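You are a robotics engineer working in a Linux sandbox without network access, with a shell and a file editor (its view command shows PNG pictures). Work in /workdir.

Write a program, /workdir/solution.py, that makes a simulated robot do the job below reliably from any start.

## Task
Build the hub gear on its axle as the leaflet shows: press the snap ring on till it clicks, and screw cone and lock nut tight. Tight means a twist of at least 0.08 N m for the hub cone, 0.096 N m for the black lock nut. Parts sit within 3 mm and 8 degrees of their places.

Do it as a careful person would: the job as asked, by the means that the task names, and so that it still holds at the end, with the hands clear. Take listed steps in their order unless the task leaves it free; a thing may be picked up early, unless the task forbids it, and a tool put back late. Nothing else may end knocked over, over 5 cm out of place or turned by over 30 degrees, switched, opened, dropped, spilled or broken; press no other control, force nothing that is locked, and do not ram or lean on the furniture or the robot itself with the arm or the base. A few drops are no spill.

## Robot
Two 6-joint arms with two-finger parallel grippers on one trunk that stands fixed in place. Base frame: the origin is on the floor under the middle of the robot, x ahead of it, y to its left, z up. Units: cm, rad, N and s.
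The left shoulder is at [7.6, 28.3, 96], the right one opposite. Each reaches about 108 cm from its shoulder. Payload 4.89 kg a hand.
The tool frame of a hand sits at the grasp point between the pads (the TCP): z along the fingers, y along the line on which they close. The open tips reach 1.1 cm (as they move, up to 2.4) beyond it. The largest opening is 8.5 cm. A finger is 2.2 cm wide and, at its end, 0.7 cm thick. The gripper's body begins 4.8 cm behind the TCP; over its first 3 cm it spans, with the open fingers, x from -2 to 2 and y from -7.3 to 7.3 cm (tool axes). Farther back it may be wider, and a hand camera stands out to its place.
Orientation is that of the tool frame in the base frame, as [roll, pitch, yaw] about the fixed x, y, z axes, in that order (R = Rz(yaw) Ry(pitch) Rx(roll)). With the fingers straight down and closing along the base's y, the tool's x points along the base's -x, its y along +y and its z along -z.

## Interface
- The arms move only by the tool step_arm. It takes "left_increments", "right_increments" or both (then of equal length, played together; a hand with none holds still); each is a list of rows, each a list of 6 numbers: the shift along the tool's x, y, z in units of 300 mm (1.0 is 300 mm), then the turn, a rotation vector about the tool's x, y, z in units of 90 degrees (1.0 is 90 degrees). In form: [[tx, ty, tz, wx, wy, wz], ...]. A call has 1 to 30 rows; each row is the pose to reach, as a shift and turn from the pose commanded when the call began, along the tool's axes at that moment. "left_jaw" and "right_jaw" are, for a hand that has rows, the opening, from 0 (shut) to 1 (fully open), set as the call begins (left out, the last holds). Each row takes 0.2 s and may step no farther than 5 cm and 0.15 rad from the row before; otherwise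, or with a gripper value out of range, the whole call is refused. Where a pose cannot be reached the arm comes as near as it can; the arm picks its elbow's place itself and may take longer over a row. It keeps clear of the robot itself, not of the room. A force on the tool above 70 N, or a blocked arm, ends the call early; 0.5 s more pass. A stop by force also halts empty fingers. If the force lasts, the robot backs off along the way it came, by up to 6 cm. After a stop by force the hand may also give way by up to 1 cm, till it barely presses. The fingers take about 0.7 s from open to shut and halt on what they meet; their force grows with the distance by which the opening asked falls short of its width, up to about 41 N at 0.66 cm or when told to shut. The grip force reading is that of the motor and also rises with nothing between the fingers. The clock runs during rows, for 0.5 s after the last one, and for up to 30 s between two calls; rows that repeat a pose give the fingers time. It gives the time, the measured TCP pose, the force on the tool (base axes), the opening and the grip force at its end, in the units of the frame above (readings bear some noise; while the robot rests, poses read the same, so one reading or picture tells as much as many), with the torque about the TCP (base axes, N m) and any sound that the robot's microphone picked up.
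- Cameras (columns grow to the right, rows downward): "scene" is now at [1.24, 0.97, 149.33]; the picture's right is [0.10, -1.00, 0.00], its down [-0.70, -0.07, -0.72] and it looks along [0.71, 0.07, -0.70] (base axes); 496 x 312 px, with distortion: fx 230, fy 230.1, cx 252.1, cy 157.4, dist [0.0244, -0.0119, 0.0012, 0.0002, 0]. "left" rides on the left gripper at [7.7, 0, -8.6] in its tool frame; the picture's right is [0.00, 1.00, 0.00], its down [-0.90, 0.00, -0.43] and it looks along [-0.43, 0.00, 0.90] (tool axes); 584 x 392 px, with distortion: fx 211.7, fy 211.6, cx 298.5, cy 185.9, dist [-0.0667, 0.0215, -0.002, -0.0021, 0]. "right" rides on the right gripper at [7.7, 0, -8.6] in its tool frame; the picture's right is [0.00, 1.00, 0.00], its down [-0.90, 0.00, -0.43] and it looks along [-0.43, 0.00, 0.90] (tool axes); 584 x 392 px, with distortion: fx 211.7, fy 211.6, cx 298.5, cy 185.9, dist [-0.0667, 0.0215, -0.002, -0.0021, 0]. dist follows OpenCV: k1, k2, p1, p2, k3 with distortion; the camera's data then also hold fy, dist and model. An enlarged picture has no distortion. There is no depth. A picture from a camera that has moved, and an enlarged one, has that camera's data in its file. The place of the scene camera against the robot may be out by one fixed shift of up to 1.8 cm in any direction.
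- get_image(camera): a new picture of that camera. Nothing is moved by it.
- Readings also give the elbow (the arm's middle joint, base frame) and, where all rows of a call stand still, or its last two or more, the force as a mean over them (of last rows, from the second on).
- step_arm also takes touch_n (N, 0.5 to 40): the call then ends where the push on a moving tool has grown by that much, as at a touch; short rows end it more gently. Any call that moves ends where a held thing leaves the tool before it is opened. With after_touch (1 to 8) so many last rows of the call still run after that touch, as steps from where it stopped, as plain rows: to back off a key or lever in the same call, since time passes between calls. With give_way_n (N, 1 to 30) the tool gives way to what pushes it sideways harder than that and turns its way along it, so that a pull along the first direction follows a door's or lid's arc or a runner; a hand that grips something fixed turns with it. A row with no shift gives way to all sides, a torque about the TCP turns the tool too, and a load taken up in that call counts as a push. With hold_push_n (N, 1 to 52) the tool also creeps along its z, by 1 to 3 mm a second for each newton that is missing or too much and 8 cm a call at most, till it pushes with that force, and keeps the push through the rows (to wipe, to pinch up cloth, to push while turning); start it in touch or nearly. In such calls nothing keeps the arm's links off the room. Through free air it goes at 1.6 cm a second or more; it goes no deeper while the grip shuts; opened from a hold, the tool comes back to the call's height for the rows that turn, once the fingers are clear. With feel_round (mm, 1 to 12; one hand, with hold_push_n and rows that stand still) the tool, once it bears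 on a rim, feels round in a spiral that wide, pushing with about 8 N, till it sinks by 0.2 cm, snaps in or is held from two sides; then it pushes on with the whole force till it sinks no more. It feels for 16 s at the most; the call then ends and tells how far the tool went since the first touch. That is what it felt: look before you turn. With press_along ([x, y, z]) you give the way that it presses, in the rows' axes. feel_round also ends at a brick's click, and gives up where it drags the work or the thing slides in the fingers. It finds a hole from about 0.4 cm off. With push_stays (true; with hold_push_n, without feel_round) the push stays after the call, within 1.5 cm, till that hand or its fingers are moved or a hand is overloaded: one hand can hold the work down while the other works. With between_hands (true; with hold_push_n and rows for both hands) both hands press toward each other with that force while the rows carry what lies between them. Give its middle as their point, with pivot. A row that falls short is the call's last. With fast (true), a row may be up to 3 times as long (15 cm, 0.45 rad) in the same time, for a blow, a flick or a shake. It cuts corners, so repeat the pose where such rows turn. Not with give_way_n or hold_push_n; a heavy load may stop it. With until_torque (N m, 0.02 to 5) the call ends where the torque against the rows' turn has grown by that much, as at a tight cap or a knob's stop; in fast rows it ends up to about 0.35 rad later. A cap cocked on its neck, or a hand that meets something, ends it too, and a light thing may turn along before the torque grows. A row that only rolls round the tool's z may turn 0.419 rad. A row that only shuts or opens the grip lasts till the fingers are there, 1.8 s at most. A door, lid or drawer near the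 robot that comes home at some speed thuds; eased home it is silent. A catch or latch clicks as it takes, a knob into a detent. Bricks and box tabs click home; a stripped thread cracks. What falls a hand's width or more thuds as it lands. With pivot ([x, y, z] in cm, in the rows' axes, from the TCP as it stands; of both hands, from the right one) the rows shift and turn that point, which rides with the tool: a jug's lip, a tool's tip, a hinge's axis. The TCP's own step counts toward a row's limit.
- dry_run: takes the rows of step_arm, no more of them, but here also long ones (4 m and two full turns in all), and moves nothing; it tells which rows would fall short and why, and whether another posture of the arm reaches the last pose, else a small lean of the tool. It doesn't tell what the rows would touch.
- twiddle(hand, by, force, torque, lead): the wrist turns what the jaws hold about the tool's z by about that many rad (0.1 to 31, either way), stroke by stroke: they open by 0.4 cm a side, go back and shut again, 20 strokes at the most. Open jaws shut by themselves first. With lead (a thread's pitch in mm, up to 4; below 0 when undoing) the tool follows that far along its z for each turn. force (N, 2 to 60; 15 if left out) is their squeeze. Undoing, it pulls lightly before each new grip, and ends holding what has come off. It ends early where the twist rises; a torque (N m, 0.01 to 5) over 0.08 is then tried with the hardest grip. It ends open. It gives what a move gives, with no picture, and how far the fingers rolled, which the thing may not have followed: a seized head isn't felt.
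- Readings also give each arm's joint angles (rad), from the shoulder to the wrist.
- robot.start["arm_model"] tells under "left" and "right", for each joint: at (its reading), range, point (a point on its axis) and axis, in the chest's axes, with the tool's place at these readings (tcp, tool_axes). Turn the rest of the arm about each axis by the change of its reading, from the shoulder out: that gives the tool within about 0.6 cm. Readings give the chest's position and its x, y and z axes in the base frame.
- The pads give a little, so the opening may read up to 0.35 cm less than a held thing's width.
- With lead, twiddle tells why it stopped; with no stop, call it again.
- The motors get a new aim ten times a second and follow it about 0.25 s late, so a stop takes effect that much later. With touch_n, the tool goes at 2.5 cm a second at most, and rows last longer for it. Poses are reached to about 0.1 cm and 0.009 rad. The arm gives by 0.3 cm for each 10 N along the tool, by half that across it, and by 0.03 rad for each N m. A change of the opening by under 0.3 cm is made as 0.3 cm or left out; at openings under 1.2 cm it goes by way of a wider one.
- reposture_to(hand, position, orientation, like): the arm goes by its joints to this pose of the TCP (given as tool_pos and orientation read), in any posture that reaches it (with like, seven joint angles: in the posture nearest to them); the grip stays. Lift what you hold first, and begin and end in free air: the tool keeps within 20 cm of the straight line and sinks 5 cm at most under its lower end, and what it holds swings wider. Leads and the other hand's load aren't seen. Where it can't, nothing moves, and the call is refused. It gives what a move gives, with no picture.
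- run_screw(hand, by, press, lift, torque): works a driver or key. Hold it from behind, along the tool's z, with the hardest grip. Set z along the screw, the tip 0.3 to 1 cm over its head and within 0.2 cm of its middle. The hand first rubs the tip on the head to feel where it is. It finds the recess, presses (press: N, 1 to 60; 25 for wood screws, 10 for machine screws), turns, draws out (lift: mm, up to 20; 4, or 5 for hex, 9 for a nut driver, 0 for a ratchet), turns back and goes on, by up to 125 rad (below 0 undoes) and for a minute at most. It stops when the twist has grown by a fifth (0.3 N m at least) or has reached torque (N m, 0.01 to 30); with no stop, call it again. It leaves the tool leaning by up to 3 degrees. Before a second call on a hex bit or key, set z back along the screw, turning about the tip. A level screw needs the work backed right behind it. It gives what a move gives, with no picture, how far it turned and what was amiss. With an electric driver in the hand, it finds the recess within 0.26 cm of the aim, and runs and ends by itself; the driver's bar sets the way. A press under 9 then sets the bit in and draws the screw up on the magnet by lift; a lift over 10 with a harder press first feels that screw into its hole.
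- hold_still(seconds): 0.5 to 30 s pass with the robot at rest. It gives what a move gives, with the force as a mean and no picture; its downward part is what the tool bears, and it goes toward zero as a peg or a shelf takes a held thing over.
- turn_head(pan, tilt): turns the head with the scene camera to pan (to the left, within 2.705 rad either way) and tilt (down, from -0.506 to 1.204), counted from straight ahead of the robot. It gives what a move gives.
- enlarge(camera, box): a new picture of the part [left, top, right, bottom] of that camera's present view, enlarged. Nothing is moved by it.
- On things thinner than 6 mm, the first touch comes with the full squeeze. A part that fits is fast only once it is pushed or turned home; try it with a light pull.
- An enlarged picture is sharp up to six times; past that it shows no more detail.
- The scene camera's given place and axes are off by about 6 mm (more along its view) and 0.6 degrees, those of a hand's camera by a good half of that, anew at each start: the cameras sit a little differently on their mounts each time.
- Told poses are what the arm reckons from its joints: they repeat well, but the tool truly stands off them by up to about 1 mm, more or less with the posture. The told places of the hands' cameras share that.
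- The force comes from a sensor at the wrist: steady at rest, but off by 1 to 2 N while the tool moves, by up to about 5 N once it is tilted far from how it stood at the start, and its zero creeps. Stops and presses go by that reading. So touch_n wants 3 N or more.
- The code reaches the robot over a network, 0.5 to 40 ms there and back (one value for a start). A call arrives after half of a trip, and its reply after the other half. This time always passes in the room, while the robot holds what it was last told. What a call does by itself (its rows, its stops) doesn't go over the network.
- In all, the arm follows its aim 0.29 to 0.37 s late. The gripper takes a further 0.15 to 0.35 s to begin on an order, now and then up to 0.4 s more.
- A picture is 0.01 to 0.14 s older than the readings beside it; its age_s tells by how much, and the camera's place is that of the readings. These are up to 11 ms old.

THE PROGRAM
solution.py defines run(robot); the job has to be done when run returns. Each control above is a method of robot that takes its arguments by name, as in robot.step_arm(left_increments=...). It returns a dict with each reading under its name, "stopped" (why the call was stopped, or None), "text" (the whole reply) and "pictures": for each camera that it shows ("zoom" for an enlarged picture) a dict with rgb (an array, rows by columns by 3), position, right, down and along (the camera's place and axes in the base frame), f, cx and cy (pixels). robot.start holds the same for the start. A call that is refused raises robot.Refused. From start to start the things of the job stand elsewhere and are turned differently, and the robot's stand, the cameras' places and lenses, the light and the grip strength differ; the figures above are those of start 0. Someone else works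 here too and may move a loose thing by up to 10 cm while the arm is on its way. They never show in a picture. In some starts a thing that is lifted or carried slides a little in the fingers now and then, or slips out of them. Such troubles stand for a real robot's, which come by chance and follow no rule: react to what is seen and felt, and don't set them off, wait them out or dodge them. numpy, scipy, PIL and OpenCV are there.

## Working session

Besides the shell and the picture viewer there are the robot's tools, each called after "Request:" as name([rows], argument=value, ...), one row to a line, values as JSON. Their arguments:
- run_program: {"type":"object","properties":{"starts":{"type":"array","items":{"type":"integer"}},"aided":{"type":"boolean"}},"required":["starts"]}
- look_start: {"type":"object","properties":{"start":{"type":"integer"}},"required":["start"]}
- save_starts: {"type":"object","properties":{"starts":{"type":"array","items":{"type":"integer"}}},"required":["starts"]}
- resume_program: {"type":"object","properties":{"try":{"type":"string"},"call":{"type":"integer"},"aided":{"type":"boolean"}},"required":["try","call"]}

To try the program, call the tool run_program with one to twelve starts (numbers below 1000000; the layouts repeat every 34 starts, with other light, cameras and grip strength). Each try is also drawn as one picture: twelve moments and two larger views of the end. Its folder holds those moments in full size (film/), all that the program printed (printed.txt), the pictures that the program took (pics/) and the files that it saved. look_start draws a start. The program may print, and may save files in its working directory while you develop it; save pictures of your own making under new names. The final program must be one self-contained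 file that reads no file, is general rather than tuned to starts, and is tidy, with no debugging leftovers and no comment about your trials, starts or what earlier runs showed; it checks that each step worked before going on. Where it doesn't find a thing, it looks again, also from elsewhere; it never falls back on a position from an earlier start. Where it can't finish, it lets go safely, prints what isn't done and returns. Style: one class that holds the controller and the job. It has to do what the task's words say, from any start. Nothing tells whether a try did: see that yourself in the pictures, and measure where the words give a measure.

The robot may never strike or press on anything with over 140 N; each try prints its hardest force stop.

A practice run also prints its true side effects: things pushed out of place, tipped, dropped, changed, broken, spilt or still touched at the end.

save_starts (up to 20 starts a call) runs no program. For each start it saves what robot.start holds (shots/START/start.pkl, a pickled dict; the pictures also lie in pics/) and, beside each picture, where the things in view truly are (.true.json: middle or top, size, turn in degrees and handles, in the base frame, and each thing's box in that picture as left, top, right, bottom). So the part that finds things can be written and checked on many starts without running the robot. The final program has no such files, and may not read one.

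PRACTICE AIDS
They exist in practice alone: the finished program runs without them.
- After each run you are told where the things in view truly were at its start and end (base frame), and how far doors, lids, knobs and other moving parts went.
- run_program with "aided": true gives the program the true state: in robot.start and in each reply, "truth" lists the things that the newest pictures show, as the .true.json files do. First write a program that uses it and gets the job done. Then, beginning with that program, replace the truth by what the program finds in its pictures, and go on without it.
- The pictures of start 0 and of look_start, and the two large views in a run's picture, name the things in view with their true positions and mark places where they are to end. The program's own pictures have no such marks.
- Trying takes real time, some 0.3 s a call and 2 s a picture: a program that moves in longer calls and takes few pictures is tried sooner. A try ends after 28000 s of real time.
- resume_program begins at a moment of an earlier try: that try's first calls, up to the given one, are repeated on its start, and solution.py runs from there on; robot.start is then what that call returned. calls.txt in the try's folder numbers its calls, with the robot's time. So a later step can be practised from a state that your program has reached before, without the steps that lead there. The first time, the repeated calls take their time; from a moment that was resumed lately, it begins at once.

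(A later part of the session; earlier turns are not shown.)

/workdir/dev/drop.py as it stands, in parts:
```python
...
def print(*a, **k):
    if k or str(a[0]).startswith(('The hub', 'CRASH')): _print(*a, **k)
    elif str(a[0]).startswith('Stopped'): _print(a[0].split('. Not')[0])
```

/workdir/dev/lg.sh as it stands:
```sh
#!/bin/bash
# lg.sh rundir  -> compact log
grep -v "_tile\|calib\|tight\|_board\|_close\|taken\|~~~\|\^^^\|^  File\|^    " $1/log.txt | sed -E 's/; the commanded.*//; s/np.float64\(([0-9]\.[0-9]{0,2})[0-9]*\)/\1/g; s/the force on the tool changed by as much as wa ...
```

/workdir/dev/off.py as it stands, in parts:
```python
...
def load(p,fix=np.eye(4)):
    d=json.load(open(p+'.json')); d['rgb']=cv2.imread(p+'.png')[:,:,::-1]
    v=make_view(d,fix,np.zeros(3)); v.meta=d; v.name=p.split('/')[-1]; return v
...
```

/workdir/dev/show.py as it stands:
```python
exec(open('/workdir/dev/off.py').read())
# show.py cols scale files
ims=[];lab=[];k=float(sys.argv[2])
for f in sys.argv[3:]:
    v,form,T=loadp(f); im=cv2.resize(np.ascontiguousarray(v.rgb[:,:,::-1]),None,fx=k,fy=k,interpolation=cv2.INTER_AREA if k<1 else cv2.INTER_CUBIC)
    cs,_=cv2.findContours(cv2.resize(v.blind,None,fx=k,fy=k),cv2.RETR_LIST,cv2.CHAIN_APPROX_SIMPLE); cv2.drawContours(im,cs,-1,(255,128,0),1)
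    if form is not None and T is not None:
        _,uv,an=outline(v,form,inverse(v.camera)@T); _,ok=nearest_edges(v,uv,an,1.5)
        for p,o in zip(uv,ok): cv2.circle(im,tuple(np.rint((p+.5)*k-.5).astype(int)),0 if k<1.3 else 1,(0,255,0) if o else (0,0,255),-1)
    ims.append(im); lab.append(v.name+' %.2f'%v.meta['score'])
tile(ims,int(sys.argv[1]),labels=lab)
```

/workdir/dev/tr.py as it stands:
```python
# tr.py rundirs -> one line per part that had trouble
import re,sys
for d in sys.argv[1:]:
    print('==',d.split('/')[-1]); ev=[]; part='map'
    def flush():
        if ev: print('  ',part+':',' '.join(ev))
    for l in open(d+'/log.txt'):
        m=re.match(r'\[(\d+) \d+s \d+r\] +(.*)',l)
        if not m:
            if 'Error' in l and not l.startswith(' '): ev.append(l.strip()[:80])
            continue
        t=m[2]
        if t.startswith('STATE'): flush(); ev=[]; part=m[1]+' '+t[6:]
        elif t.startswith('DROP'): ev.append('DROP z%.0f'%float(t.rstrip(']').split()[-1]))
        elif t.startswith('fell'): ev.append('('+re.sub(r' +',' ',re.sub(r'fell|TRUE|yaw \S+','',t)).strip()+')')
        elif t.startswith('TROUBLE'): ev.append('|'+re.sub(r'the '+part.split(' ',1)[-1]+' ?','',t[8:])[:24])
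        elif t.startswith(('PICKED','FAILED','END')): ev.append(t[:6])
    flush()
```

```bash
cd /workdir; python3 dev/tr.py runs/023_* | cut -c1-330
```

```text
== 023_start34
   216 gear ring: DROP z14 ([-0.21 16.4 ] z [-0.2 3.9] tilt 16) |it slipped out of the fi
   279 clutch: DROP z15 ([1.44 8.29] z [0. 0.9] tilt 180) |it slipped out of the fi
   346 clutch spring: DROP z3 ([-15.46 24.1 ] z [-1.4 0.5] tilt 90) |it slipped out of the fi |sits badly in the finger
   416 spring collar: DROP z15 ([5.94 7.86] z [0. 0.4] tilt 0) |it slipped out of the fi
   517 ball cage: DROP z16 ([ 3.27 -17.32] z [-0.1 2.2] tilt 20) |it slipped out of the fi
   575 driver: DROP z15 ([ 0.32 -25.5 ] z [0. 2.3] tilt 180) |it slipped out of the fi |could not be taken to th
   827 lock nut: DROP z4 () |it slipped out of the fi END 19
== 023_start36
   190 carrier plate: DROP z13 ([-2.86 12.1 ] z [-0.6 2. ] tilt 161) |it slipped out of the fi |could not be taken to th
   269 gear ring: DROP z5 ([ 7.25 28.79] z [0. 2.2] tilt 0) |it slipped out of the fi
   377 ball ring: DROP z5 ([ 3.1 -10.36] z [0. 1.3] tilt 0) |it slipped out of the fi
   423 ball cage: DROP z16 ([ 1.51 -12.02] z [-0.3 1.9] tilt 15) |it slipped out of the fi
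   514 hub sprocket: |slipped out of the finge DROP z10 ([ -7.02 -11.54] z [0.5 1.4] tilt 0) |it slipped out of the fi
   598 hub cone: DROP z14 ([ -8.16 -26.56] z [0. 1.3] tilt 180) |it slipped out of the fi |could not be taken to th
   756 lock washer: DROP z16 ([ -9.72 -20.02] z [0. 0.2] tilt 0) |it slipped out of the fi |is not gripped as meant  |is not gripped as meant  |is not gripped as meant  |is not gripped as meant  |is not gripped as meant  |is not gripped as meant  |slipped out of the finge |is not gripped as meant  |is not gripped as meant  END 1
== 023_start40
   69 planet carrier: DROP z5 ([ 3.6 10.76] z [0. 2.7] tilt 0) |it slipped out of the fi
   115 sun gear: DROP z7 ([ 4.3 17.12] z [0.4 1.4] tilt 0) |it slipped out of the fi
   176 planet gear 2: DROP z10 ([-10.05 13.05] z [0.4 1.4] tilt 0) |it slipped out of the fi
   319 clutch spring: |could not be taken to th
   379 spring collar: DROP z11 ([1.03 7.99] z [0. 0.4] tilt 0) |it slipped out of the fi |something is in the way 
   468 ball ring: DROP z15 ([ 1.85 -6.75] z [0.5 3.3] tilt 14) |it slipped out of the fi
   561 driver: DROP z14 ([ 13.46 -29.64] z [-1.2 1.1] tilt 180) |it slipped out of the fi |could not be taken to th
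   713 hub cone: DROP z15 ([ -5.68 -16.39] z [-0.4 2.4] tilt 121) |it slipped out of the fi |could not be taken to th
   905 lock nut: END 19
== 023_start42
   69 planet carrier: DROP z14 ([ 3.51 10.83] z [0. 2.7] tilt 0) |it slipped out of the fi
   212 carrier plate: DROP z8 ([-4.54 12.82] z [-0.1 1.8] tilt 11) |it slipped out of the fi
   265 gear ring: DROP z14 ([ 9.22 26.98] z [-1.4 2.7] tilt 17) |it slipped out of the fi
   366 spring collar: DROP z10 ([-1.84 15.12] z [0. 0.4] tilt 0) |it slipped out of the fi
   439 ball ring: DROP z5 ([-12.29 -1. ] z [0. 1.3] tilt 0) |it slipped out of the fi
   484 ball cage: DROP z16 ([ 3.39 -19.08] z [0.8 1.3] tilt 0) |it slipped out of the fi
   551 hub sprocket: DROP z8 ([ -6.97 -11.56] z [0.5 1.4] tilt 0) |it slipped out of the fi
   590 snap ring: DROP z10 ([ -5.16 -20.79] z [0.8 1.2] tilt 0) |it slipped out of the fi
   713 lock washer: DROP z6 ([-11.43 -22.89] z [0.9 1.1] tilt 0) |it slipped out of the fi
   753 lock nut: END 19
== 023_start44
   281 spring collar: DROP z6 ([-8.77 22.12] z [0. 0.4] tilt 180) |it slipped out of the fi
   391 driver: DROP z4 ([ 3.02 -25.3 ] z [-0.5 3.8] tilt 21) |it slipped out of the fi
   497 hub cone: DROP z7 ([ -1.81 -16.24] z [0. 1.3] tilt 180) |it slipped out of the fi |is not where it was  |is not where it was  |could not be taken to th
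   682 lock washer: DROP z13 ([-14.8 -21.32] z [-1.2 -1. ] tilt 180) |it slipped out of the fi |is not gripped as meant  |is not gripped as meant  |is not gripped as meant  |is not gripped as meant  |is not gripped as meant  |is not gripped as meant  |is not gripped as meant  |is not gripped as meant  |is not gripped as meant  E
== 023_start45
   69 planet carrier: DROP z5 ([ 3.53 10.72] z [0. 2.7] tilt 0) |it slipped out of the fi
   272 clutch spring: DROP z2 () |it slipped out of the fi |is not to be found  |is not to be found  |is not to be found  |is not to be found  |is not to be found  |is not to be found  |is not to be found  |is not to be found  |is not to be found  END 9
   874 spring collar: DROP z10 () |it slipped out of the fi PICKED
   906 ball ring: DROP z14 ([-7.28 -2. ] z [0. 1.3] tilt 0) |it slipped out of the fi PICKED
== 023_start46
   69 planet carrier: DROP z7 ([ 3.59 10.74] z [0. 2.7] tilt 0) |it slipped out of the fi
   192 planet gear 4: DROP z15 ([-3.92 6.83] z [0. 1.] tilt 180) |it slipped out of the fi
   285 gear ring: DROP z15 ([10.88 31.35] z [-1.9 5.2] tilt 90) |it slipped out of the fi
   348 clutch: DROP z5 ([-3.2 17.37] z [0.6 1.5] tilt 0) |it slipped out of the fi
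   412 spring collar: DROP z8 ([-4.03 18.71] z [0. 0.4] tilt 0) |it slipped out of the fi
   505 ball cage: DROP z14 ([ 3.29 -17.37] z [-0.1 2.2] tilt 20) |it slipped out of the fi
   712 lock washer: DROP z6 ([-11.44 -22.87] z [0.9 1.1] tilt 0) |it slipped out of the fi
   751 lock nut: END 19
== 023_start48
   154 planet gear 3: DROP z7 ([-10.21 18.22] z [0.4 1.4] tilt 0) |it slipped out of the fi
   214 carrier plate: DROP z6 ([-3.79 10.14] z [0.8 1.7] tilt 0) |it slipped out of the fi
   254 gear ring: DROP z14 ([-2.71 29.83] z [0. 2.2] tilt 0) |it slipped out of the fi
   337 clutch spring: DROP z15 ([-8.19 8.37] z [0. 1.4] tilt 0) |it slipped out of the fi
   473 driver: DROP z11 ([ 2.85 -12.84] z [-0.8 4.2] tilt 24) |it slipped out of the fi
   601 hub cone: DROP z12 ([-2.33 -5.38] z [0. 1.3] tilt 180) |it slipped out of the fi |something is in the way  |could not be taken to th
   808 lock nut: DROP z15 () |it slipped out of the fi END 19
== 023_start50
   191 carrier plate: DROP z6 ([-4.22 9.73] z [-0.5 3.6] tilt 32) |it slipped out of the fi
   258 clutch: DROP z14 ([1.84 9.58] z [0. 0.9] tilt 180) |it slipped out of the fi
   350 spring collar: DROP z10 ([-2.4 14.38] z [0. 0.4] tilt 0) |it slipped out of the fi
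   413 ball ring: DROP z15 ([ 6.97 -4.1 ] z [-1.4 3.9] tilt 149) |it slipped out of the fi |could not be taken to th
   539 driver: DROP z5 ([ 3.27 -27.62] z [0. 2.3] tilt 0) |it slipped out of the fi
   732 lock nut: DROP z5 () |it slipped out of the fi END 19
== 023_start51
   189 carrier plate: DROP z11 ([-4.53 7.07] z [0. 0.9] tilt 0) |it slipped out of the fi
   269 clutch: DROP z14 ([-3.38 17.52] z [0.6 1.5] tilt 0) |it slipped out of the fi
   334 spring collar: DROP z6 ([-6.42 25.02] z [0. 0.4] tilt 0) |it slipped out of the fi
   418 ball cage: DROP z16 ([ 6.4 -7.33] z [0. 0.5] tilt 0) |it slipped out of the fi
   480 driver: DROP z12 ([ -1.19 -29.51] z [0. 2.3] tilt 0) |it slipped out of the fi
   525 hub sprocket: DROP z5 ([ -7.09 -11.51] z [0.5 1.4] tilt 0) |it slipped out of the fi
   564 snap ring: DROP z16 ([ 3.65 -6.46] z [0. 0.4] tilt 180) |it slipped out of the fi |is not gripped as meant  |is not gripped as meant  |is not gripped as meant  |is not where it was  |did not click  |did not click  |did not click  |did not click  |did not click  |did not click  |did not click  |did not click  |did not clic
   774 lock washer: DROP z5 ([-11.24 -21.87] z [-0.2 1.6] tilt 42) |it slipped out of the fi |is not gripped as meant  |slipped out of the finge |is not gripped as meant  |is not gripped as meant  |is not gripped as meant  |is not gripped as meant  |something is in the way  |is not gripped as meant  |is not gripped as meant  FAI
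== 023_start52
   189 carrier plate: DROP z15 ([-1.17 8.76] z [0. 0.9] tilt 180) |it slipped out of the fi |it slipped out of the fi |could not be taken to th
   439 ball ring: DROP z14 ([ 2.68 -6.84] z [0.8 3.3] tilt 11) |it slipped out of the fi |it slipped out of the fi
   550 driver: DROP z7 ([ 7.4 -28.08] z [0. 2.3] tilt 0) |it slipped out of the fi
   596 hub sprocket: DROP z14 ([ -7. -11.62] z [0.5 1.4] tilt 0) |it slipped out of the fi
   737 lock washer: DROP z13 ([-11.51 -22.92] z [0.9 1.1] tilt 0) |it slipped out of the fi
   776 lock nut: DROP z14 () |it slipped out of the fi END 19
== 023_start53
   152 planet gear 3: DROP z10 ([-10.26 18.17] z [0.4 1.4] tilt 0) |it slipped out of the fi
   210 carrier plate: DROP z6 ([-3.88 10.13] z [0.8 1.7] tilt 0) |it slipped out of the fi
   250 gear ring: DROP z14 ([ 2.5 22.16] z [0. 3.3] tilt 12) |it slipped out of the fi
   332 clutch spring: DROP z14 ([-9.58 0.35] z [0. 1.4] tilt 0) |it slipped out of the fi
   445 driver: DROP z14 ([ 7.53 -15.36] z [0. 2.3] tilt 0) |it slipped out of the fi
   556 hub cone: DROP z14 ([ 2.24 -7.51] z [0. 1.3] tilt 0) |it slipped out of the fi
   720 lock nut: DROP z14 () |it slipped out of the fi |is not to be found  |is not to be found  |is not to be found  |is not to be found  |is not to be found  |is not to be found  |is not to be found  |is not to be found  |is not to be found  END 18
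```

```bash
cd /workdir; dev/lg.sh runs/023_start36 | sed -n '/STATE lock washer/,$p' | uniq -f2 | grep -v "_find" | head -70
```

```text
756 STATE lock washer
756 PLAN lock washer left lean 0 cost 0.0 gap 0.39 drop 0.0 spare 7.1
758 214_pre_lock_washer 0.77 [0.00 0.02 0. ]
760 down [-0.00 -0.01 0.03] [0.1 0.4 -0.4] False
761 pinch 1.97 17.4 [0. 0.2 -0.5]
762 grip 1.97 47.5 [0.1 0.3 -0.5]
764 215_held_lock_washer 0.75 [-0.00 0.02 0.00] [0.24 0.41 0. ] TRUE [-11.41 -22.88] z [4.4 4.7] yaw -0 tilt 0
765 DROP lock washer [-9.65 -19.82 15.99]
766 >> step_arm ['heard: thud']
768 fell TRUE [-9.72 -20.02] z [0. 0.2] yaw 46 tilt 0
768 TROUBLE it slipped out of the fingers 
789 candidates [(0.94, [-9.7, -20.0]), (0.33, [-4.6, -0.2]), (0.21, [3.8, -3.5]), (0.87, [10.8, -14.4]), (0.0, [-10.4, -28.6])]
795 PLAN lock washer left lean 0 cost 2.4 gap 0.05 drop 0.0 spare 7.0
799 222_pre_lock_washer 0.81 [0.01 0.00 0. ]
801 >> step_arm ["stopped in row 8 (left hand): touch
801 down [0.01 0.00 -0.23 ] [-0.2 0.6 0.2] True
803 pinch 1.56 0.3 [-1.5 1. 6.4]
803 TROUBLE the lock washer is not gripped as meant 
809 223_stand 0.57 [-0.00 0.02 0. ] -0.31
816 PLAN lock washer left lean 0 cost 2.4 gap 0.06 drop 0.0 spare 7.0
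820 228_pre_lock_washer 0.77 [0.01 -0.01 0. ]
822 down [-0.01 -0.00 0.00] [0.1 0.3 -0.4] True
824 pinch 1.51 0.1 [-0.1 2. 6.8]
824 TROUBLE the lock washer is not gripped as meant 
830 229_stand 0.64 [0.00 0.01 0. ] -0.51
837 PLAN lock washer left lean 0 cost 2.6 gap 0.04 drop 0.0 spare 7.0
841 234_pre_lock_washer 0.84 [0.00 -0.01 0. ]
843 down [0.02 0.02 -0.13] [-2.1 1.4 3.9] True
845 pinch 1.51 0.5 [-0.9 0.6 7.2]
845 TROUBLE the lock washer is not gripped as meant 
851 235_stand 0.6 [-0.00 0.02 0. ] 0.51
858 PLAN lock washer left lean 0 cost 2.8 gap 0.01 drop 0.0 spare 7.0
862 240_pre_lock_washer 0.77 [0.01 0.02 0. ]
864 down [-0.02 -0.07 -0.18] [-1.1 1.3 3.7] True
866 pinch 1.49 0.1 [-1.2 1.5 6.3]
866 TROUBLE the lock washer is not gripped as meant 
872 241_stand 0.63 [-0.00 0. 0. ] 0.40
880 PLAN lock washer left lean 0 cost 2.6 gap 0.06 drop 0.0 spare 7.0
884 246_pre_lock_washer 0.80 [0.01 0.03 0. ]
886 down [0.01 0.02 0.02] [0.7 0.7 -0.2] True
888 pinch 1.44 0.1 [-0.2 1. 6.6]
888 TROUBLE the lock washer is not gripped as meant 
894 247_stand 0.66 [0. 0.02 0. ] 1.20
901 PLAN lock washer left lean 0 cost 3.1 gap 0.08 drop 0.0 spare 7.0
905 252_pre_lock_washer 0.80 [0.03 -0.00 0. ]
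907 down [-0.05 0.04 0.07] [0.1 0.5 -0.3] True
909 pinch 1.39 0.1 [-0.2 -0.2 7.2]
909 TROUBLE the lock washer is not gripped as meant 
915 253_stand 0.63 [0.01 0.02 0. ] -2.53
923 PLAN lock washer left lean 0 cost 4.6 gap 0.06 drop 0.0 spare 7.0
927 258_pre_lock_washer 0.82 [0.01 0.00 0. ]
929 down [0.04 -0.04 -0.08 ] [0.7 0.7 0. ] True
931 pinch 1.85 17.4 [0.2 1.1 3.9]
932 >> step_arm ['stops so far: 1, the hardest at 70 N', 'stopped in row 3 (left hand): the force on the tool passed its limit at 70 N (the readings are from af
932 TROUBLE the lock washer slipped out of the fingers 
933 >> step_arm ['stops so far: 1, the hardest at 70 N']
938 259_stand 0.64 [-0.00 0.00 0. ] 3.74
939 >> step_arm ['stops so far: 1, the hardest at 70 N']
946 PLAN lock washer left lean 0 cost 5.0 gap 0.05 drop 0.0 spare 7.0
947 >> step_arm ['stops so far: 1, the hardest at 70 N']
950 264_pre_lock_washer 0.81 [0.01 0.00 0. ]
951 >> step_arm ['stops so far: 1, the hardest at 70 N']
952 down [0.01 0.09 0.02] [0.7 0.9 0.6] True
953 >> step_arm ['stops so far: 1, the hardest at 70 N']
954 pinch 1.32 0.8 [-0.8 1.2 7.7]
954 TROUBLE the lock washer is not gripped as meant 
955 >> step_arm ['stops so far: 1, the hardest at 70 N']
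960 265_stand 0.63 [-0.01 -0.03 0. ] -1.77
961 >> step_arm ['stops so far: 1, the hardest at 70 N']
967 PLAN lock washer left lean 0 cost 5.2 gap 0.03 drop 0.0 spare 7.0
```

```bash
cd /workdir; dev/lg.sh runs/023_start51 | sed -n '/STATE snap ring/,/END/p' | uniq -f2 | head -75; cat dev/exp10.py
```

```text
564 STATE snap ring
564 PLAN snap ring right lean 0 cost 0.2 gap 0.39 drop 0.0 spare 2.5
566 179_pre_snap_ring 0.94 [0.00 -0.02 0. ]
568 down [-0.01 0.03 0.05] [-0.9 1.5 0.9] False
569 pinch 4.43 28.0 [-1.1 1.6 1. ]
570 grip 4.43 49.3 [-1.1 1.3 0.9]
572 180_held_snap_ring 0.95 [-0.01 0.00 0.03 ] [0.44 -0.13 0.19] TRUE [-5.36 -20.83] z [4.3 4.7] yaw 0 tilt 0
573 DROP snap ring [1.82 -2.37 15.58 ]
576 fell TRUE [3.65 -6.46] z [0. 0.4] yaw -131 tilt 180
576 TROUBLE it slipped out of the fingers 
582 181_after_snap_ring 0.40 [-0.00 0.01 -0.08] [0. 0. 89.24] TRUE [3.65 -6.46] z [0. 0.4] yaw -131 tilt 180
582 PLAN snap ring right lean 0 cost 0.7 gap 0.20 drop 0.0 spare 2.5
584 183_pre_snap_ring 0.39 [0.05 0.03 0. ]
586 down [0.01 -0.02 -0.01] [-1.1 1.6 0.7] False
587 pinch 4.03 0.7 [-0.7 1.9 3.1]
587 TROUBLE the snap ring is not gripped as meant 
593 184_stand 0.58 [-0.00 0.03 0. ] -0.00
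597 186_after_snap_ring 0.39 [0.01 -0.05 -0.06] [0. 0. -16.63] TRUE [3.65 -6.46] z [0. 0.4] yaw -131 tilt 180
597 PLAN snap ring left lean 0 cost 0.7 gap 0.19 drop 0.0 spare 4.8
601 188_pre_snap_ring 0.35 [0.00 -0.00 0. ]
603 down [0.01 0.08 0.04] [-0.4 -0.7 0.1] False
604 pinch 4.1 0.6 [-0.7 -1.2 2.3]
604 TROUBLE the snap ring is not gripped as meant 
610 189_stand 0.55 [-0.01 -0.02 0. ] 0.74
614 191_after_snap_ring 0.40 [0.03 -0.03 -0.09] [0. 0. -52.46] TRUE [3.65 -6.46] z [0. 0.4] yaw -131 tilt 180
614 PLAN snap ring left lean 0 cost 1.0 gap 0.12 drop 0.0 spare 4.8
616 193_pre_snap_ring 0.39 [-0.07 -0.03 0. ]
618 down [-0.01 0.02 0.00] [-0.1 -0.3 -0.1] False
619 pinch 4.07 0.8 [-0.4 -1.1 2.7]
619 TROUBLE the snap ring is not gripped as meant 
625 194_stand 0.57 [-0.03 0.00 0. ] 0.61
629 196_after_snap_ring 0.39 [0.01 -0.01 -0.09] [0. 0. 22.50] TRUE [3.65 -6.46] z [0. 0.4] yaw -131 tilt 180
629 PLAN snap ring left lean 0 cost 1.1 gap 0.15 drop 0.0 spare 4.8
632 198_pre_snap_ring 0.25 [-0.02 0.02 0. ]
632 TROUBLE the snap ring is not where it was 
638 199_stand 0.56 [-0.01 0.00 0. ] -0.20
642 201_after_snap_ring 0.33 [0.00 0.01 -0.03] [0. 0. 0.01] TRUE [3.65 -6.46] z [0. 0.4] yaw -131 tilt 180
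650 203_find_snap_ring 0.0 [-5.39 -20.79 0.51 ] 15.33
668 candidates [(0.87, [3.7, -6.5]), (0.26, [2.3, 2.0]), (0.22, [-2.4, 2.0]), (0.49, [17.1, -6.9]), (0.47, [3.5, -19.1])]
674 206_find_snap_ring 0.51 [3.70 -6.48 0.02] 0.0
674 PLAN snap ring right lean 0 cost 1.6 gap 0.09 drop 0.0 spare 2.4
677 209_pre_snap_ring 0.77 [-0.02 -0.04 0. ]
679 down [-0.03 -0.02 -0.02] [-1.1 1.3 1.2] True
681 pinch 4.43 28.1 [-1.1 1.9 2.6]
683 210_held_snap_ring 0.96 [-0.02 -0.03 -0.01] [0.13 0.00 -0.34] TRUE [3.55 -6.46] z [3.6 4. ] yaw -131 tilt 180
686 211_held_snap_ring 0.94 [-0.00 0.01 0.02] [0.23 0.05 0.25] TRUE [0.14 3.17] z [14.5 14.9] yaw 0 tilt 180
687 212_guide_driver 0.77 [0.03 0.01 -0.01] 0.0
689 sunk 0.01 0.04 [0.5] [-0.04 0.02] [-0.5 1.6 0.8] TRUE [-0.05 0.18] z [9.8 10.2] yaw 0 tilt 179
695 213_after_snap_ring 0.94 [-0.04 -0.00 -0.04] [0. 0. -0.66] TRUE [-0.05 0.18] z [9.8 10.2] yaw -1 tilt 180
698 touch [0.01 0. -0.06] [-0.8 2. 5.2] thudthud
699 press 36 [0.01 0.05 -0.09] [-5.6 -0.1 33.8] 3.6 thudthud
700 press 52 [0.04 0.01 -0.07] [-8.4 -0.8 51. ] 3.46 thudthud
701 TROUBLE the snap ring did not click 
706 touch [0.00 -0.01 -0.09] [-1.7 1.7 5.4] thudthud
707 press 36 [0.02 -0.01 -0.09] [-6. -0.4 35.3] 3.46 thudthud
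708 press 52 [0.04 0.01 -0.10] [-8.8 -1.8 52.6] 3.46 thudthud
709 TROUBLE the snap ring did not click 
714 touch [0.03 0.02 -0.07] [-1.3 1.6 4.6] thudthud
715 press 36 [0.04 0.02 -0.08] [-5. -0.1 35.6] 3.46 thudthud
716 press 52 [0.04 0.02 -0.08] [-8. -1.9 52.4] 3.46 thudthud
717 TROUBLE the snap ring did not click 
722 touch [-0.02 0.03 -0.08] [-1. 2. 5.] thudthud
723 press 36 [-0.01 0.02 -0.07] [-7.8 -1.7 35.1] 3.35 thudthud
724 press 52 [-0.00 0.02 -0.08] [-10.2 -3.1 52. ] 3.38 thudthud
725 TROUBLE the snap ring did not click 
730 touch [0.04 0.02 -0.08] [-1.3 1.8 5.1] thudthud
731 press 36 [0.04 0.04 -0.08] [-3. 0.2 34.5] 3.46 thudthud
732 press 52 [0.03 0.05 -0.09] [-5.8 -1.3 52.6] 3.46 thudthud
733 TROUBLE the snap ring did not click 
738 touch [0.05 -0.03 -0.07] [-1.4 1.9 5. ] thudthud
739 press 36 [0.05 -0.02 -0.07] [-6.3 -1.1 35.7] 3.49 thudthud
740 press 52 [0.05 -0.02 -0.08] [-8.7 -2.2 52.7] 3.49 thudthud
741 TROUBLE the snap ring did not click 
746 touch [-0.00 0.04 -0.05] [-1.5 1.4 4.7] thudthud
747 press 36 [0.02 0.03 -0.08] [-5.5 -1.4 33.6] 3.56 thudthud

def run(robot):
    s = Dev(robot)
    def trial(name, fn):
        s.snapshot(name); s.missed, s.way = [], []
        try: fn(PART[name])
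        except RuntimeError as e:
            s.log('TROUBLE', e)
            try: s.recover()
            except RuntimeError as e: s.log('TROUBLE', e)
    def washer(part):
        W = 2.0; grips = all_turns(fitting_grips(part), 0)
        plan = s.plan(part, grips, []); s.take(part, plan); s.put_aside(plan.hand, True); s.find(part)
        plan = s.plan(part, grips, []); s.take(part, plan); s.put_aside(plan.hand, False)
        for rep in range(3):
          for stages in ((-0.45,), (-0.12, -0.6), (0.0, -0.32)):
            s.find(part)
            g = [(0, part.width, pose(UP * 0.02) @ facing(0) @ pose([0, 0, -tip_reach(part.width)]))]
            plan = s.plan(part, all_turns(g, 0), []); hand = plan.hand; take = plan.lying @ plan.grip; s.missed = s.missed[-2:] + [take]
            s.travel(hand, shifted(take, UP * 3), jaw=part.width + 0.9)
            take = shifted(take, -UP * s.height_of(take, s.hand_boxes(W)))
            for h in (-0.7, -0.35, -0.13):
                s.move(hand, shifted(take, UP * 0.6), jaw=part.width + 0.9); s.move(hand, shifted(take, UP * h), step=0.3)
                out = ['%.2f %.0fN' % ((s.tool(hand) - take)[2, 3], s.force(hand)[2])]
                for d in stages:
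                    s.set_jaw(hand, max(W + d, 0))
                    out.append('| z%.2f o%.2f %.0fN %.0fN' % ((s.tool(hand) - take)[2, 3], s.opening(hand) - W, s.reading[hand + '_grip_force'], s.force(hand)[2]))
                s.move(hand, shifted(take, UP * 0.12), step=0.3)
                s.log('GRIP', stages, h, *out, '=> %.0fN' % s.reading[hand + '_grip_force'], 'OK' if s.squeezes(hand) else 'no')
                s.set_jaw(hand, part.width + 0.9)
            s.move(hand, shifted(take, UP * 3.5))
    def odd(pick):
        def fn(part):
            s.find(part); plan = s.plan(part, [g for g in rough_grips(part) if pick(g[1])], [])
            if not plan: raise RuntimeError('no plan')
            s.take(part, plan); s.put_aside(plan.hand, True); s.find(part)
        return fn
    def drag(part):
        s.find(part); s.drag(part); s.find(part)
    try:
        s.take_stock(s.map_bench())
        k = int(robot.start['left_tool_pos'][0] * 100) % 3
        trial('lock washer', washer)
        trial('lock washer', drag)
        trial('snap ring', odd(lambda w: w < 1.6))
        trial(*[('planet carrier', odd(lambda w: w < 4)), ('gear ring', odd(lambda w: w < 2)), ('hub sprocket', odd(lambda w: w < 3))][k])
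        for name in ('hub cone', 'clutch spring', 'ball ring', 'driver'):
            if np.linalg.norm((s.where[name] - s.board @ PART[name].home)[:3, 3]) > 1: trial(name, drag)
    except Exception:
        s.log(traceback.format_exc()); print("CRASH")
```

```bash
cd /workdir; for k in 34 50; do dev/lg.sh runs/023_start$k | sed -n '/STATE clutch$/,/STATE clutch spring/p' | uniq -f2; done; echo; for d in runs/018_* runs/021_* runs/023_*; do dev/lg.sh $d | grep -E "after_snap|press 36" | uniq -f2 | tail -2 | sed -E 's/.*TRUE/TRUE/; s/.*\] ([0-9.]+ [a-z]*)$/\1/' | tr '\n' ' '; echo $d; done
```

```text
279 STATE clutch
279 PLAN clutch left lean 5 cost 0.5 gap 0.49 drop 0.4 spare 3.2
281 095_pre_clutch 0.75 [0.05 -0.00 0. ]
283 down [-0.03 0.02 -0.04] [0.6 -0.1 -0.7] False
284 pinch 3.0 18.9 [0.5 -0.1 -0.6]
285 grip 3.0 38.5 [0.5 0.2 -0.7]
287 096_held_clutch 0.83 [0.00 -0.02 -0.05 ] [-0.06 -0.36 -0.14] TRUE [-3.2 17.42] z [4. 4.9] yaw -0 tilt 0
288 DROP clutch [1.32 4.63 14.79]
289 >> step_arm ['heard: thud']
291 fell TRUE [1.44 8.29] z [0. 0.9] yaw 171 tilt 180
291 TROUBLE it slipped out of the fingers 
297 097_after_clutch 0.13 [-0.18 -0.16 -0.04] [0. 0. 49.29] TRUE [1.44 8.29] z [0. 0.9] yaw 171 tilt 180
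303 099_find_clutch 0.0 [-3.30 17.48 -0.29] 0.0
321 candidates [(0.64, [1.4, 8.3]), (0.11, [-3.6, 3.5]), (0.0, [1.9, 0.7]), (0.47, [-7.6, 28.5]), (0.0, [-4.8, 23.2])]
327 102_find_clutch 0.52 [1.41 8.26 0.01] 0.0
327 PLAN clutch left lean 5 cost 2.0 gap 0.00 drop 0.2 spare 3.2
329 105_pre_clutch 0.58 [0.01 0.00 0. ]
331 down [-0.03 0.07 -0.11] [0.8 1.3 2.3] True
333 pinch 3.0 18.3 [0.4 1.2 2.3]
335 106_held_clutch 0.65 [0.02 -0.00 0.01] [0.14 -0.65 0.08] TRUE [1.44 8.29] z [3.4 4.4] yaw 172 tilt 180
337 107_held_clutch 0.68 [0.02 0.00 -0.00] [0.06 -0.26 0.01] TRUE [2.98 0.08] z [14.5 15.4] yaw 179 tilt 180
338 108_guide_axle 0.79 [-0.00 -0.02 0.01] 0.0
340 sunk 0.31 0.34 [5.71] [-0.01 0.00] [1. 0. 0.4] TRUE [-0.02 -0. ] z [7.5 8.4] yaw 179 tilt 180
346 109_after_clutch 0.49 [0.04 -0.01 -0.05] [0. 0. -0.14] TRUE [-0.02 -0. ] z [7.2 8.1] yaw 179 tilt 180
346 STATE clutch spring
258 STATE clutch
258 PLAN clutch left lean 0 cost 0.1 gap 0.58 drop 0.0 spare 12.5
260 092_pre_clutch 0.75 [0.03 0.00 0. ]
262 down [0.03 -0.01 0.03] [0.1 0.2 0.5] False
263 pinch 2.99 17.7 [-0.3 0. -0.2]
264 grip 2.99 35.8 [0.1 0.2 0.1]
266 093_held_clutch 0.82 [0. -0.05 0.00] [-0.46 -0.33 0.01] TRUE [-3.1 17.35] z [4.1 5.1] yaw 0 tilt 1
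267 DROP clutch [1.30 4.25 14.48]
268 >> step_arm ['heard: thud']
270 fell TRUE [1.84 9.58] z [0. 0.9] yaw 174 tilt 180
270 TROUBLE it slipped out of the fingers 
276 094_after_clutch 0.15 [-0.12 -0.14 -0.03] [0. 0. 43.91] TRUE [1.84 9.58] z [0. 0.9] yaw 174 tilt 180
282 096_find_clutch 0.0 [-3.31 17.51 -0.27] 0.0
300 candidates [(0.63, [1.8, 9.6]), (0.09, [2.6, 3.9]), (0.0, [-1.7, 1.7]), (0.49, [-7.5, 28.5]), (0.27, [-14.5, 10.5])]
306 099_find_clutch 0.53 [1.77 9.65 0.00] 0.0
306 PLAN clutch left lean 0 cost 1.2 gap 0.10 drop 0.0 spare 12.4
308 102_pre_clutch 0.61 [-0.00 -0.02 0. ]
310 down [-0.07 0.02 -0.00] [-0.1 0.1 0.3] True
312 pinch 2.99 17.2 [0.4 0. 2.7]
314 103_held_clutch 0.64 [0.00 -0.01 -0.00] [-0.12 -0.38 -0.02] TRUE [1.84 9.58] z [3.6 4.5] yaw 174 tilt 180
316 104_held_clutch 0.68 [-0.00 -0.00 0.00] [-0.22 0.18 -0.01] TRUE [3.02 -0.57] z [14.5 15.4] yaw -180 tilt 180
317 105_guide_axle 0.79 [-0.00 -0.02 0.01 ] 0.0
319 sunk 0.02 0.04 [5.71] [0.01 0.00] [0.7 0.6 -0.2] TRUE [0.06 -0.06] z [7.2 8.1] yaw -180 tilt 179
325 106_after_clutch 0.52 [0.00 -0.02 -0.00] [0. 0. 0.01] TRUE [0.06 -0.06] z [7.2 8.1] yaw -180 tilt 180
325 STATE clutch spring

399 142_after_snap_ring 0.93 [0.01 -0.02 0.06] [0. 0. -0.02]  3.46 snap runs/018_start0
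435 151_after_snap_ring 0.90 [0.03 0.02 0.08] [0. 0. -0.04]  3.63 snap runs/018_start10
401 142_after_snap_ring 0.91 [0.03 0.01 0.04] [0. 0. -0.03]  4.92 snap runs/018_start12
runs/018_start14
395 142_after_snap_ring 0.90 [0.04 0.02 0.05] [0. 0. 0.00]  3.43 snap runs/018_start16
390 142_after_snap_ring 0.92 [0.02 -0.02 0.08] [0. 0. 0.00]  3.74 snap runs/018_start17
391 142_after_snap_ring 0.87 [0.03 0.05 0.09] [0. 0. -0.00]  3.52 snap runs/018_start19
393 142_after_snap_ring 0.91 [0.04 -0.04 0.07] [0. 0. -0.04]  3.56 snap runs/018_start2
410 146_after_snap_ring 0.93 [0.01 0.02 0.06] [0. 0. -0.05]  3.52 snap runs/018_start6
423 148_after_snap_ring 0.92 [0.07 0.01 0.05] [0. 0. -0.05]  3.52 snap runs/018_start8
runs/021_start1
619 184_after_snap_ring 0.89 [-0.01 -0.00 0.04] [0. 0. -0.02]  4.08 thudthudthudthudsnap runs/021_start11
runs/021_start13
686 197_after_snap_ring 0.91 [0.02 0.01 0.06] [0. 0. 0.00]  3.83 thudthudthudthudthudsnap runs/021_start14
runs/021_start15
runs/021_start18
633 192_after_snap_ring 0.91 [0.04 0.02 0.07] [0. 0. -0.05]  3.44 thudthudthudsnap runs/021_start3
548 173_after_snap_ring 0.87 [-0.02 0.04 0.03] [0. 0. -0.07]  3.48 thudthudthudsnap runs/021_start4
648 192_after_snap_ring 0.82 [0.06 -0.03 0.03] [0. 0. 0.01]  3.48 thudthudsnap runs/021_start5
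runs/021_start6
runs/021_start7
runs/021_start9
TRUE [-0.02 -0. ] z [9.9 10.3] yaw -0 tilt 0 3.39 thudthudthudthudsnap runs/023_start34
593 186_after_snap_ring 0.84 [0.05 -0.02 0.05] [0. 0. 0.12]  3.6 thudthudthudsnap runs/023_start36
TRUE [0.07 -0.06] z [9.9 10.3] yaw 1 tilt 0 3.36 thudthudthudthudsnap runs/023_start40
TRUE [-0.01 0.03] z [9.9 10.3] yaw 0 tilt 0 3.4 thudthudthudthudthudsnap runs/023_start42
TRUE [0.03 0.06] z [9.9 10.3] yaw -0 tilt 0 3.39 snap runs/023_start44
runs/023_start45
TRUE [-0.06 0.03] z [9.9 10.3] yaw 0 tilt 0 3.38 thudthudthudsnap runs/023_start46
TRUE [-0.08 0.02] z [9.9 10.3] yaw 0 tilt 0 3.48 thudthudthudsnap runs/023_start48
TRUE [0.08 0.04] z [9.9 10.3] yaw 0 tilt 0 4.84 thudthudsnap runs/023_start50
3.49 thudthud 3.56 thudthud runs/023_start51
654 196_after_snap_ring 0.69 [0.01 0.00 0.09] [0. 0. 0.42]  3.56 thudthudthudthudsnap runs/023_start52
TRUE [-0.07 0.1 ] z [9.9 10.3] yaw 0 tilt 0 3.36 thudthudthudthudsnap runs/023_start53
```

```bash
cd /workdir; python3 dev/show.py 3 0.75 runs/023_start34/{095,096,102,103,104,109,110}_*.pkl runs/023_start36/*after_clutch.pkl
```

```text
(no output)
```

View /workdir/pics/m.png

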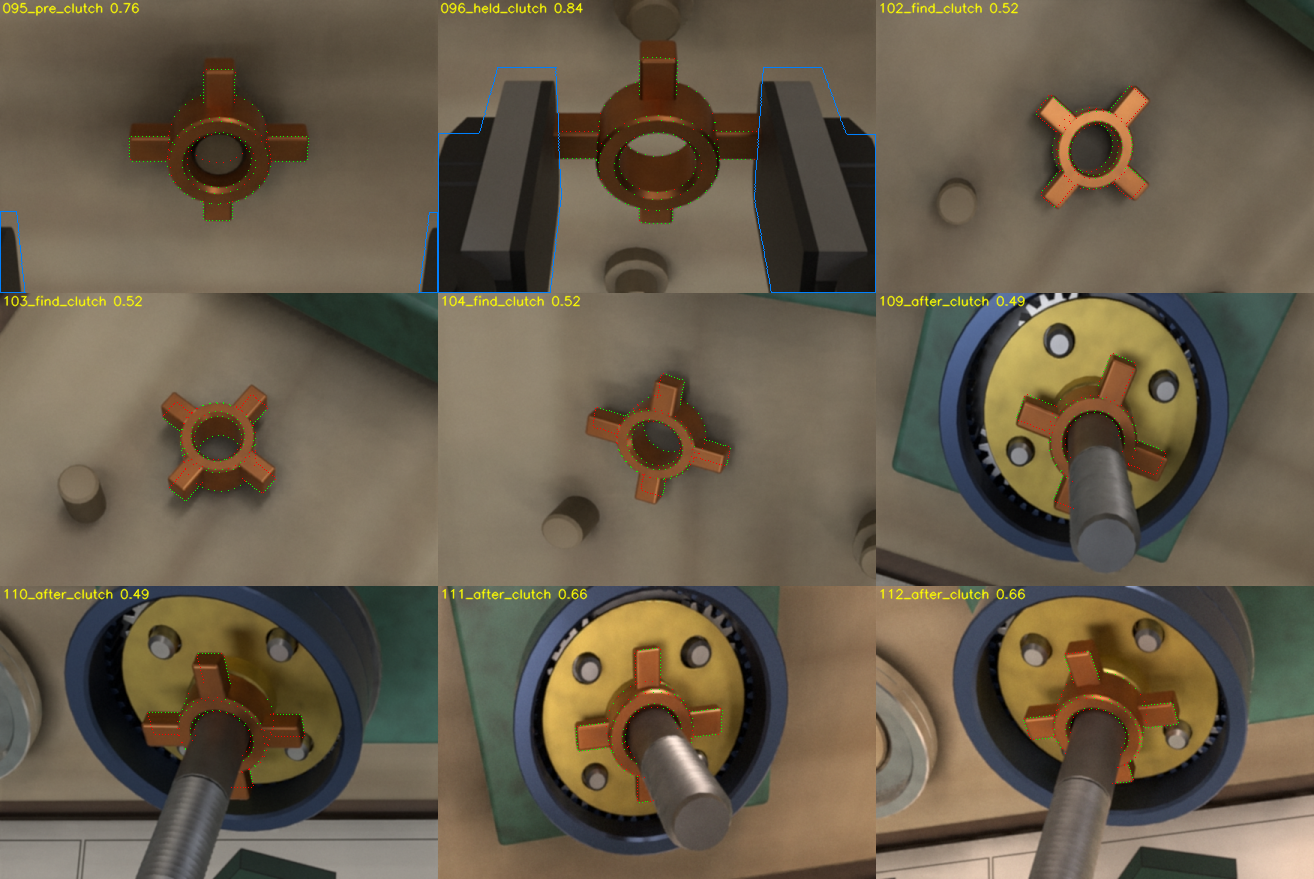

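```bash
cd /workdir; for d in runs/018_* runs/021_* runs/023_*; do dev/lg.sh $d | grep -E "_after_" | grep -E "tilt 1[0-9][0-9]" | grep -E "z \[([4-9]|1[0-9])\." | uniq -f2 | sed "s|^|$d |"; done; python3 - <<'E'
import json,glob
for k in range(20):
    s={}
    for f in glob.glob(f'/workdir/shots/{k}/pics/*.true.json')+glob.glob(f'/workdir/shots/{k}/*.true.json'):
        d=json.load(open(f)); d=d if isinstance(d,list) else d.get('things',d)
        for t in d:
            if isinstance(t,dict) and t.get('tilt',0)>3: s[t['name']]=t['tilt']
    print(k,s,end='; ')
E
python3 dev/show.py 3 0.75 runs/023_start46/*find_gear_ring.pkl runs/023_start46/*after_gear_ring.pkl
```

```text
runs/018_start6 282 104_after_clutch_spring 0.59 [0.04 0.06 -0.02] [0. 0. -0.15] TRUE [0.06 0.06] z [8.1 9.5] yaw -165 tilt 180
runs/021_start13 268 089_after_carrier_plate 0.52 [0.00 0.02 0.64] [0.15 -0.46 0.33] TRUE [0.05 -0.07] z [6.3 7.2] yaw -177 tilt 180
runs/021_start13 274 091_after_carrier_plate 0.49 [0.02 0.04 0.65] [0.38 -0.45 0.48] TRUE [0.05 -0.07] z [6.3 7.2] yaw -177 tilt 180
runs/021_start13 301 099_after_carrier_plate 0.41 [1.58 -0.02 0.66] [-0.42 0.90 1.10] TRUE [1.55 -0.23] z [6.3 7.2] yaw -175 tilt 180
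runs/021_start14 511 148_after_spring_collar 0.67 [-0.05 0.03 0.03] [0. 0. 0.] TRUE [0.04 0.03] z [9.5 9.9] yaw -151 tilt 180
runs/021_start14 593 171_after_ball_cage 0.52 [0.00 0.01 0.04 ] [0. 0. 0.55] TRUE [0.04 0.03] z [8. 8.5] yaw 120 tilt 180
runs/023_start34 346 109_after_clutch 0.49 [0.04 -0.01 -0.05] [0. 0. -0.14] TRUE [-0.02 -0. ] z [7.2 8.1] yaw 179 tilt 180
runs/023_start40 379 123_after_clutch_spring 0.55 [0.01 -0.02 -0.06] [0. 0. -0.49] TRUE [0.07 -0.06] z [8.1 9.5] yaw -73 tilt 180
runs/023_start44 338 114_after_spring_collar 0.69 [0.03 0.02 0.01] [0. 0. 0.] TRUE [0.03 0.06] z [9.5 9.9] yaw -49 tilt 180
runs/023_start46 265 086_after_planet_gear_4 0.86 [0.01 -0.02 0.09 ] [0. 0. 0.30] TRUE [1.13 -1.13] z [5.3 6.3] yaw 178 tilt 180
runs/023_start50 325 106_after_clutch 0.52 [0.00 -0.02 -0.00] [0. 0. 0.01] TRUE [0.06 -0.06] z [7.2 8.1] yaw -180 tilt 180
runs/023_start51 695 213_after_snap_ring 0.94 [-0.04 -0.00 -0.04] [0. 0. -0.66] TRUE [-0.05 0.18] z [9.8 10.2] yaw -1 tilt 180
0 {'driver': 23}; 1 {'gear ring': 17, 'driver': 32}; 2 {'driver': 24}; 3 {}; 4 {'gear ring': 25}; 5 {'gear ring': 14}; 6 {'clutch spring': 90}; 7 {}; 8 {'gear ring': 20}; 9 {'gear ring': 18}; 10 {'gear ring': 15}; 11 {}; 12 {'driver': 34}; 13 {}; 14 {}; 15 {'driver': 35}; 16 {}; 17 {'gear ring': 23}; 18 {}; 19 {}; 
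```

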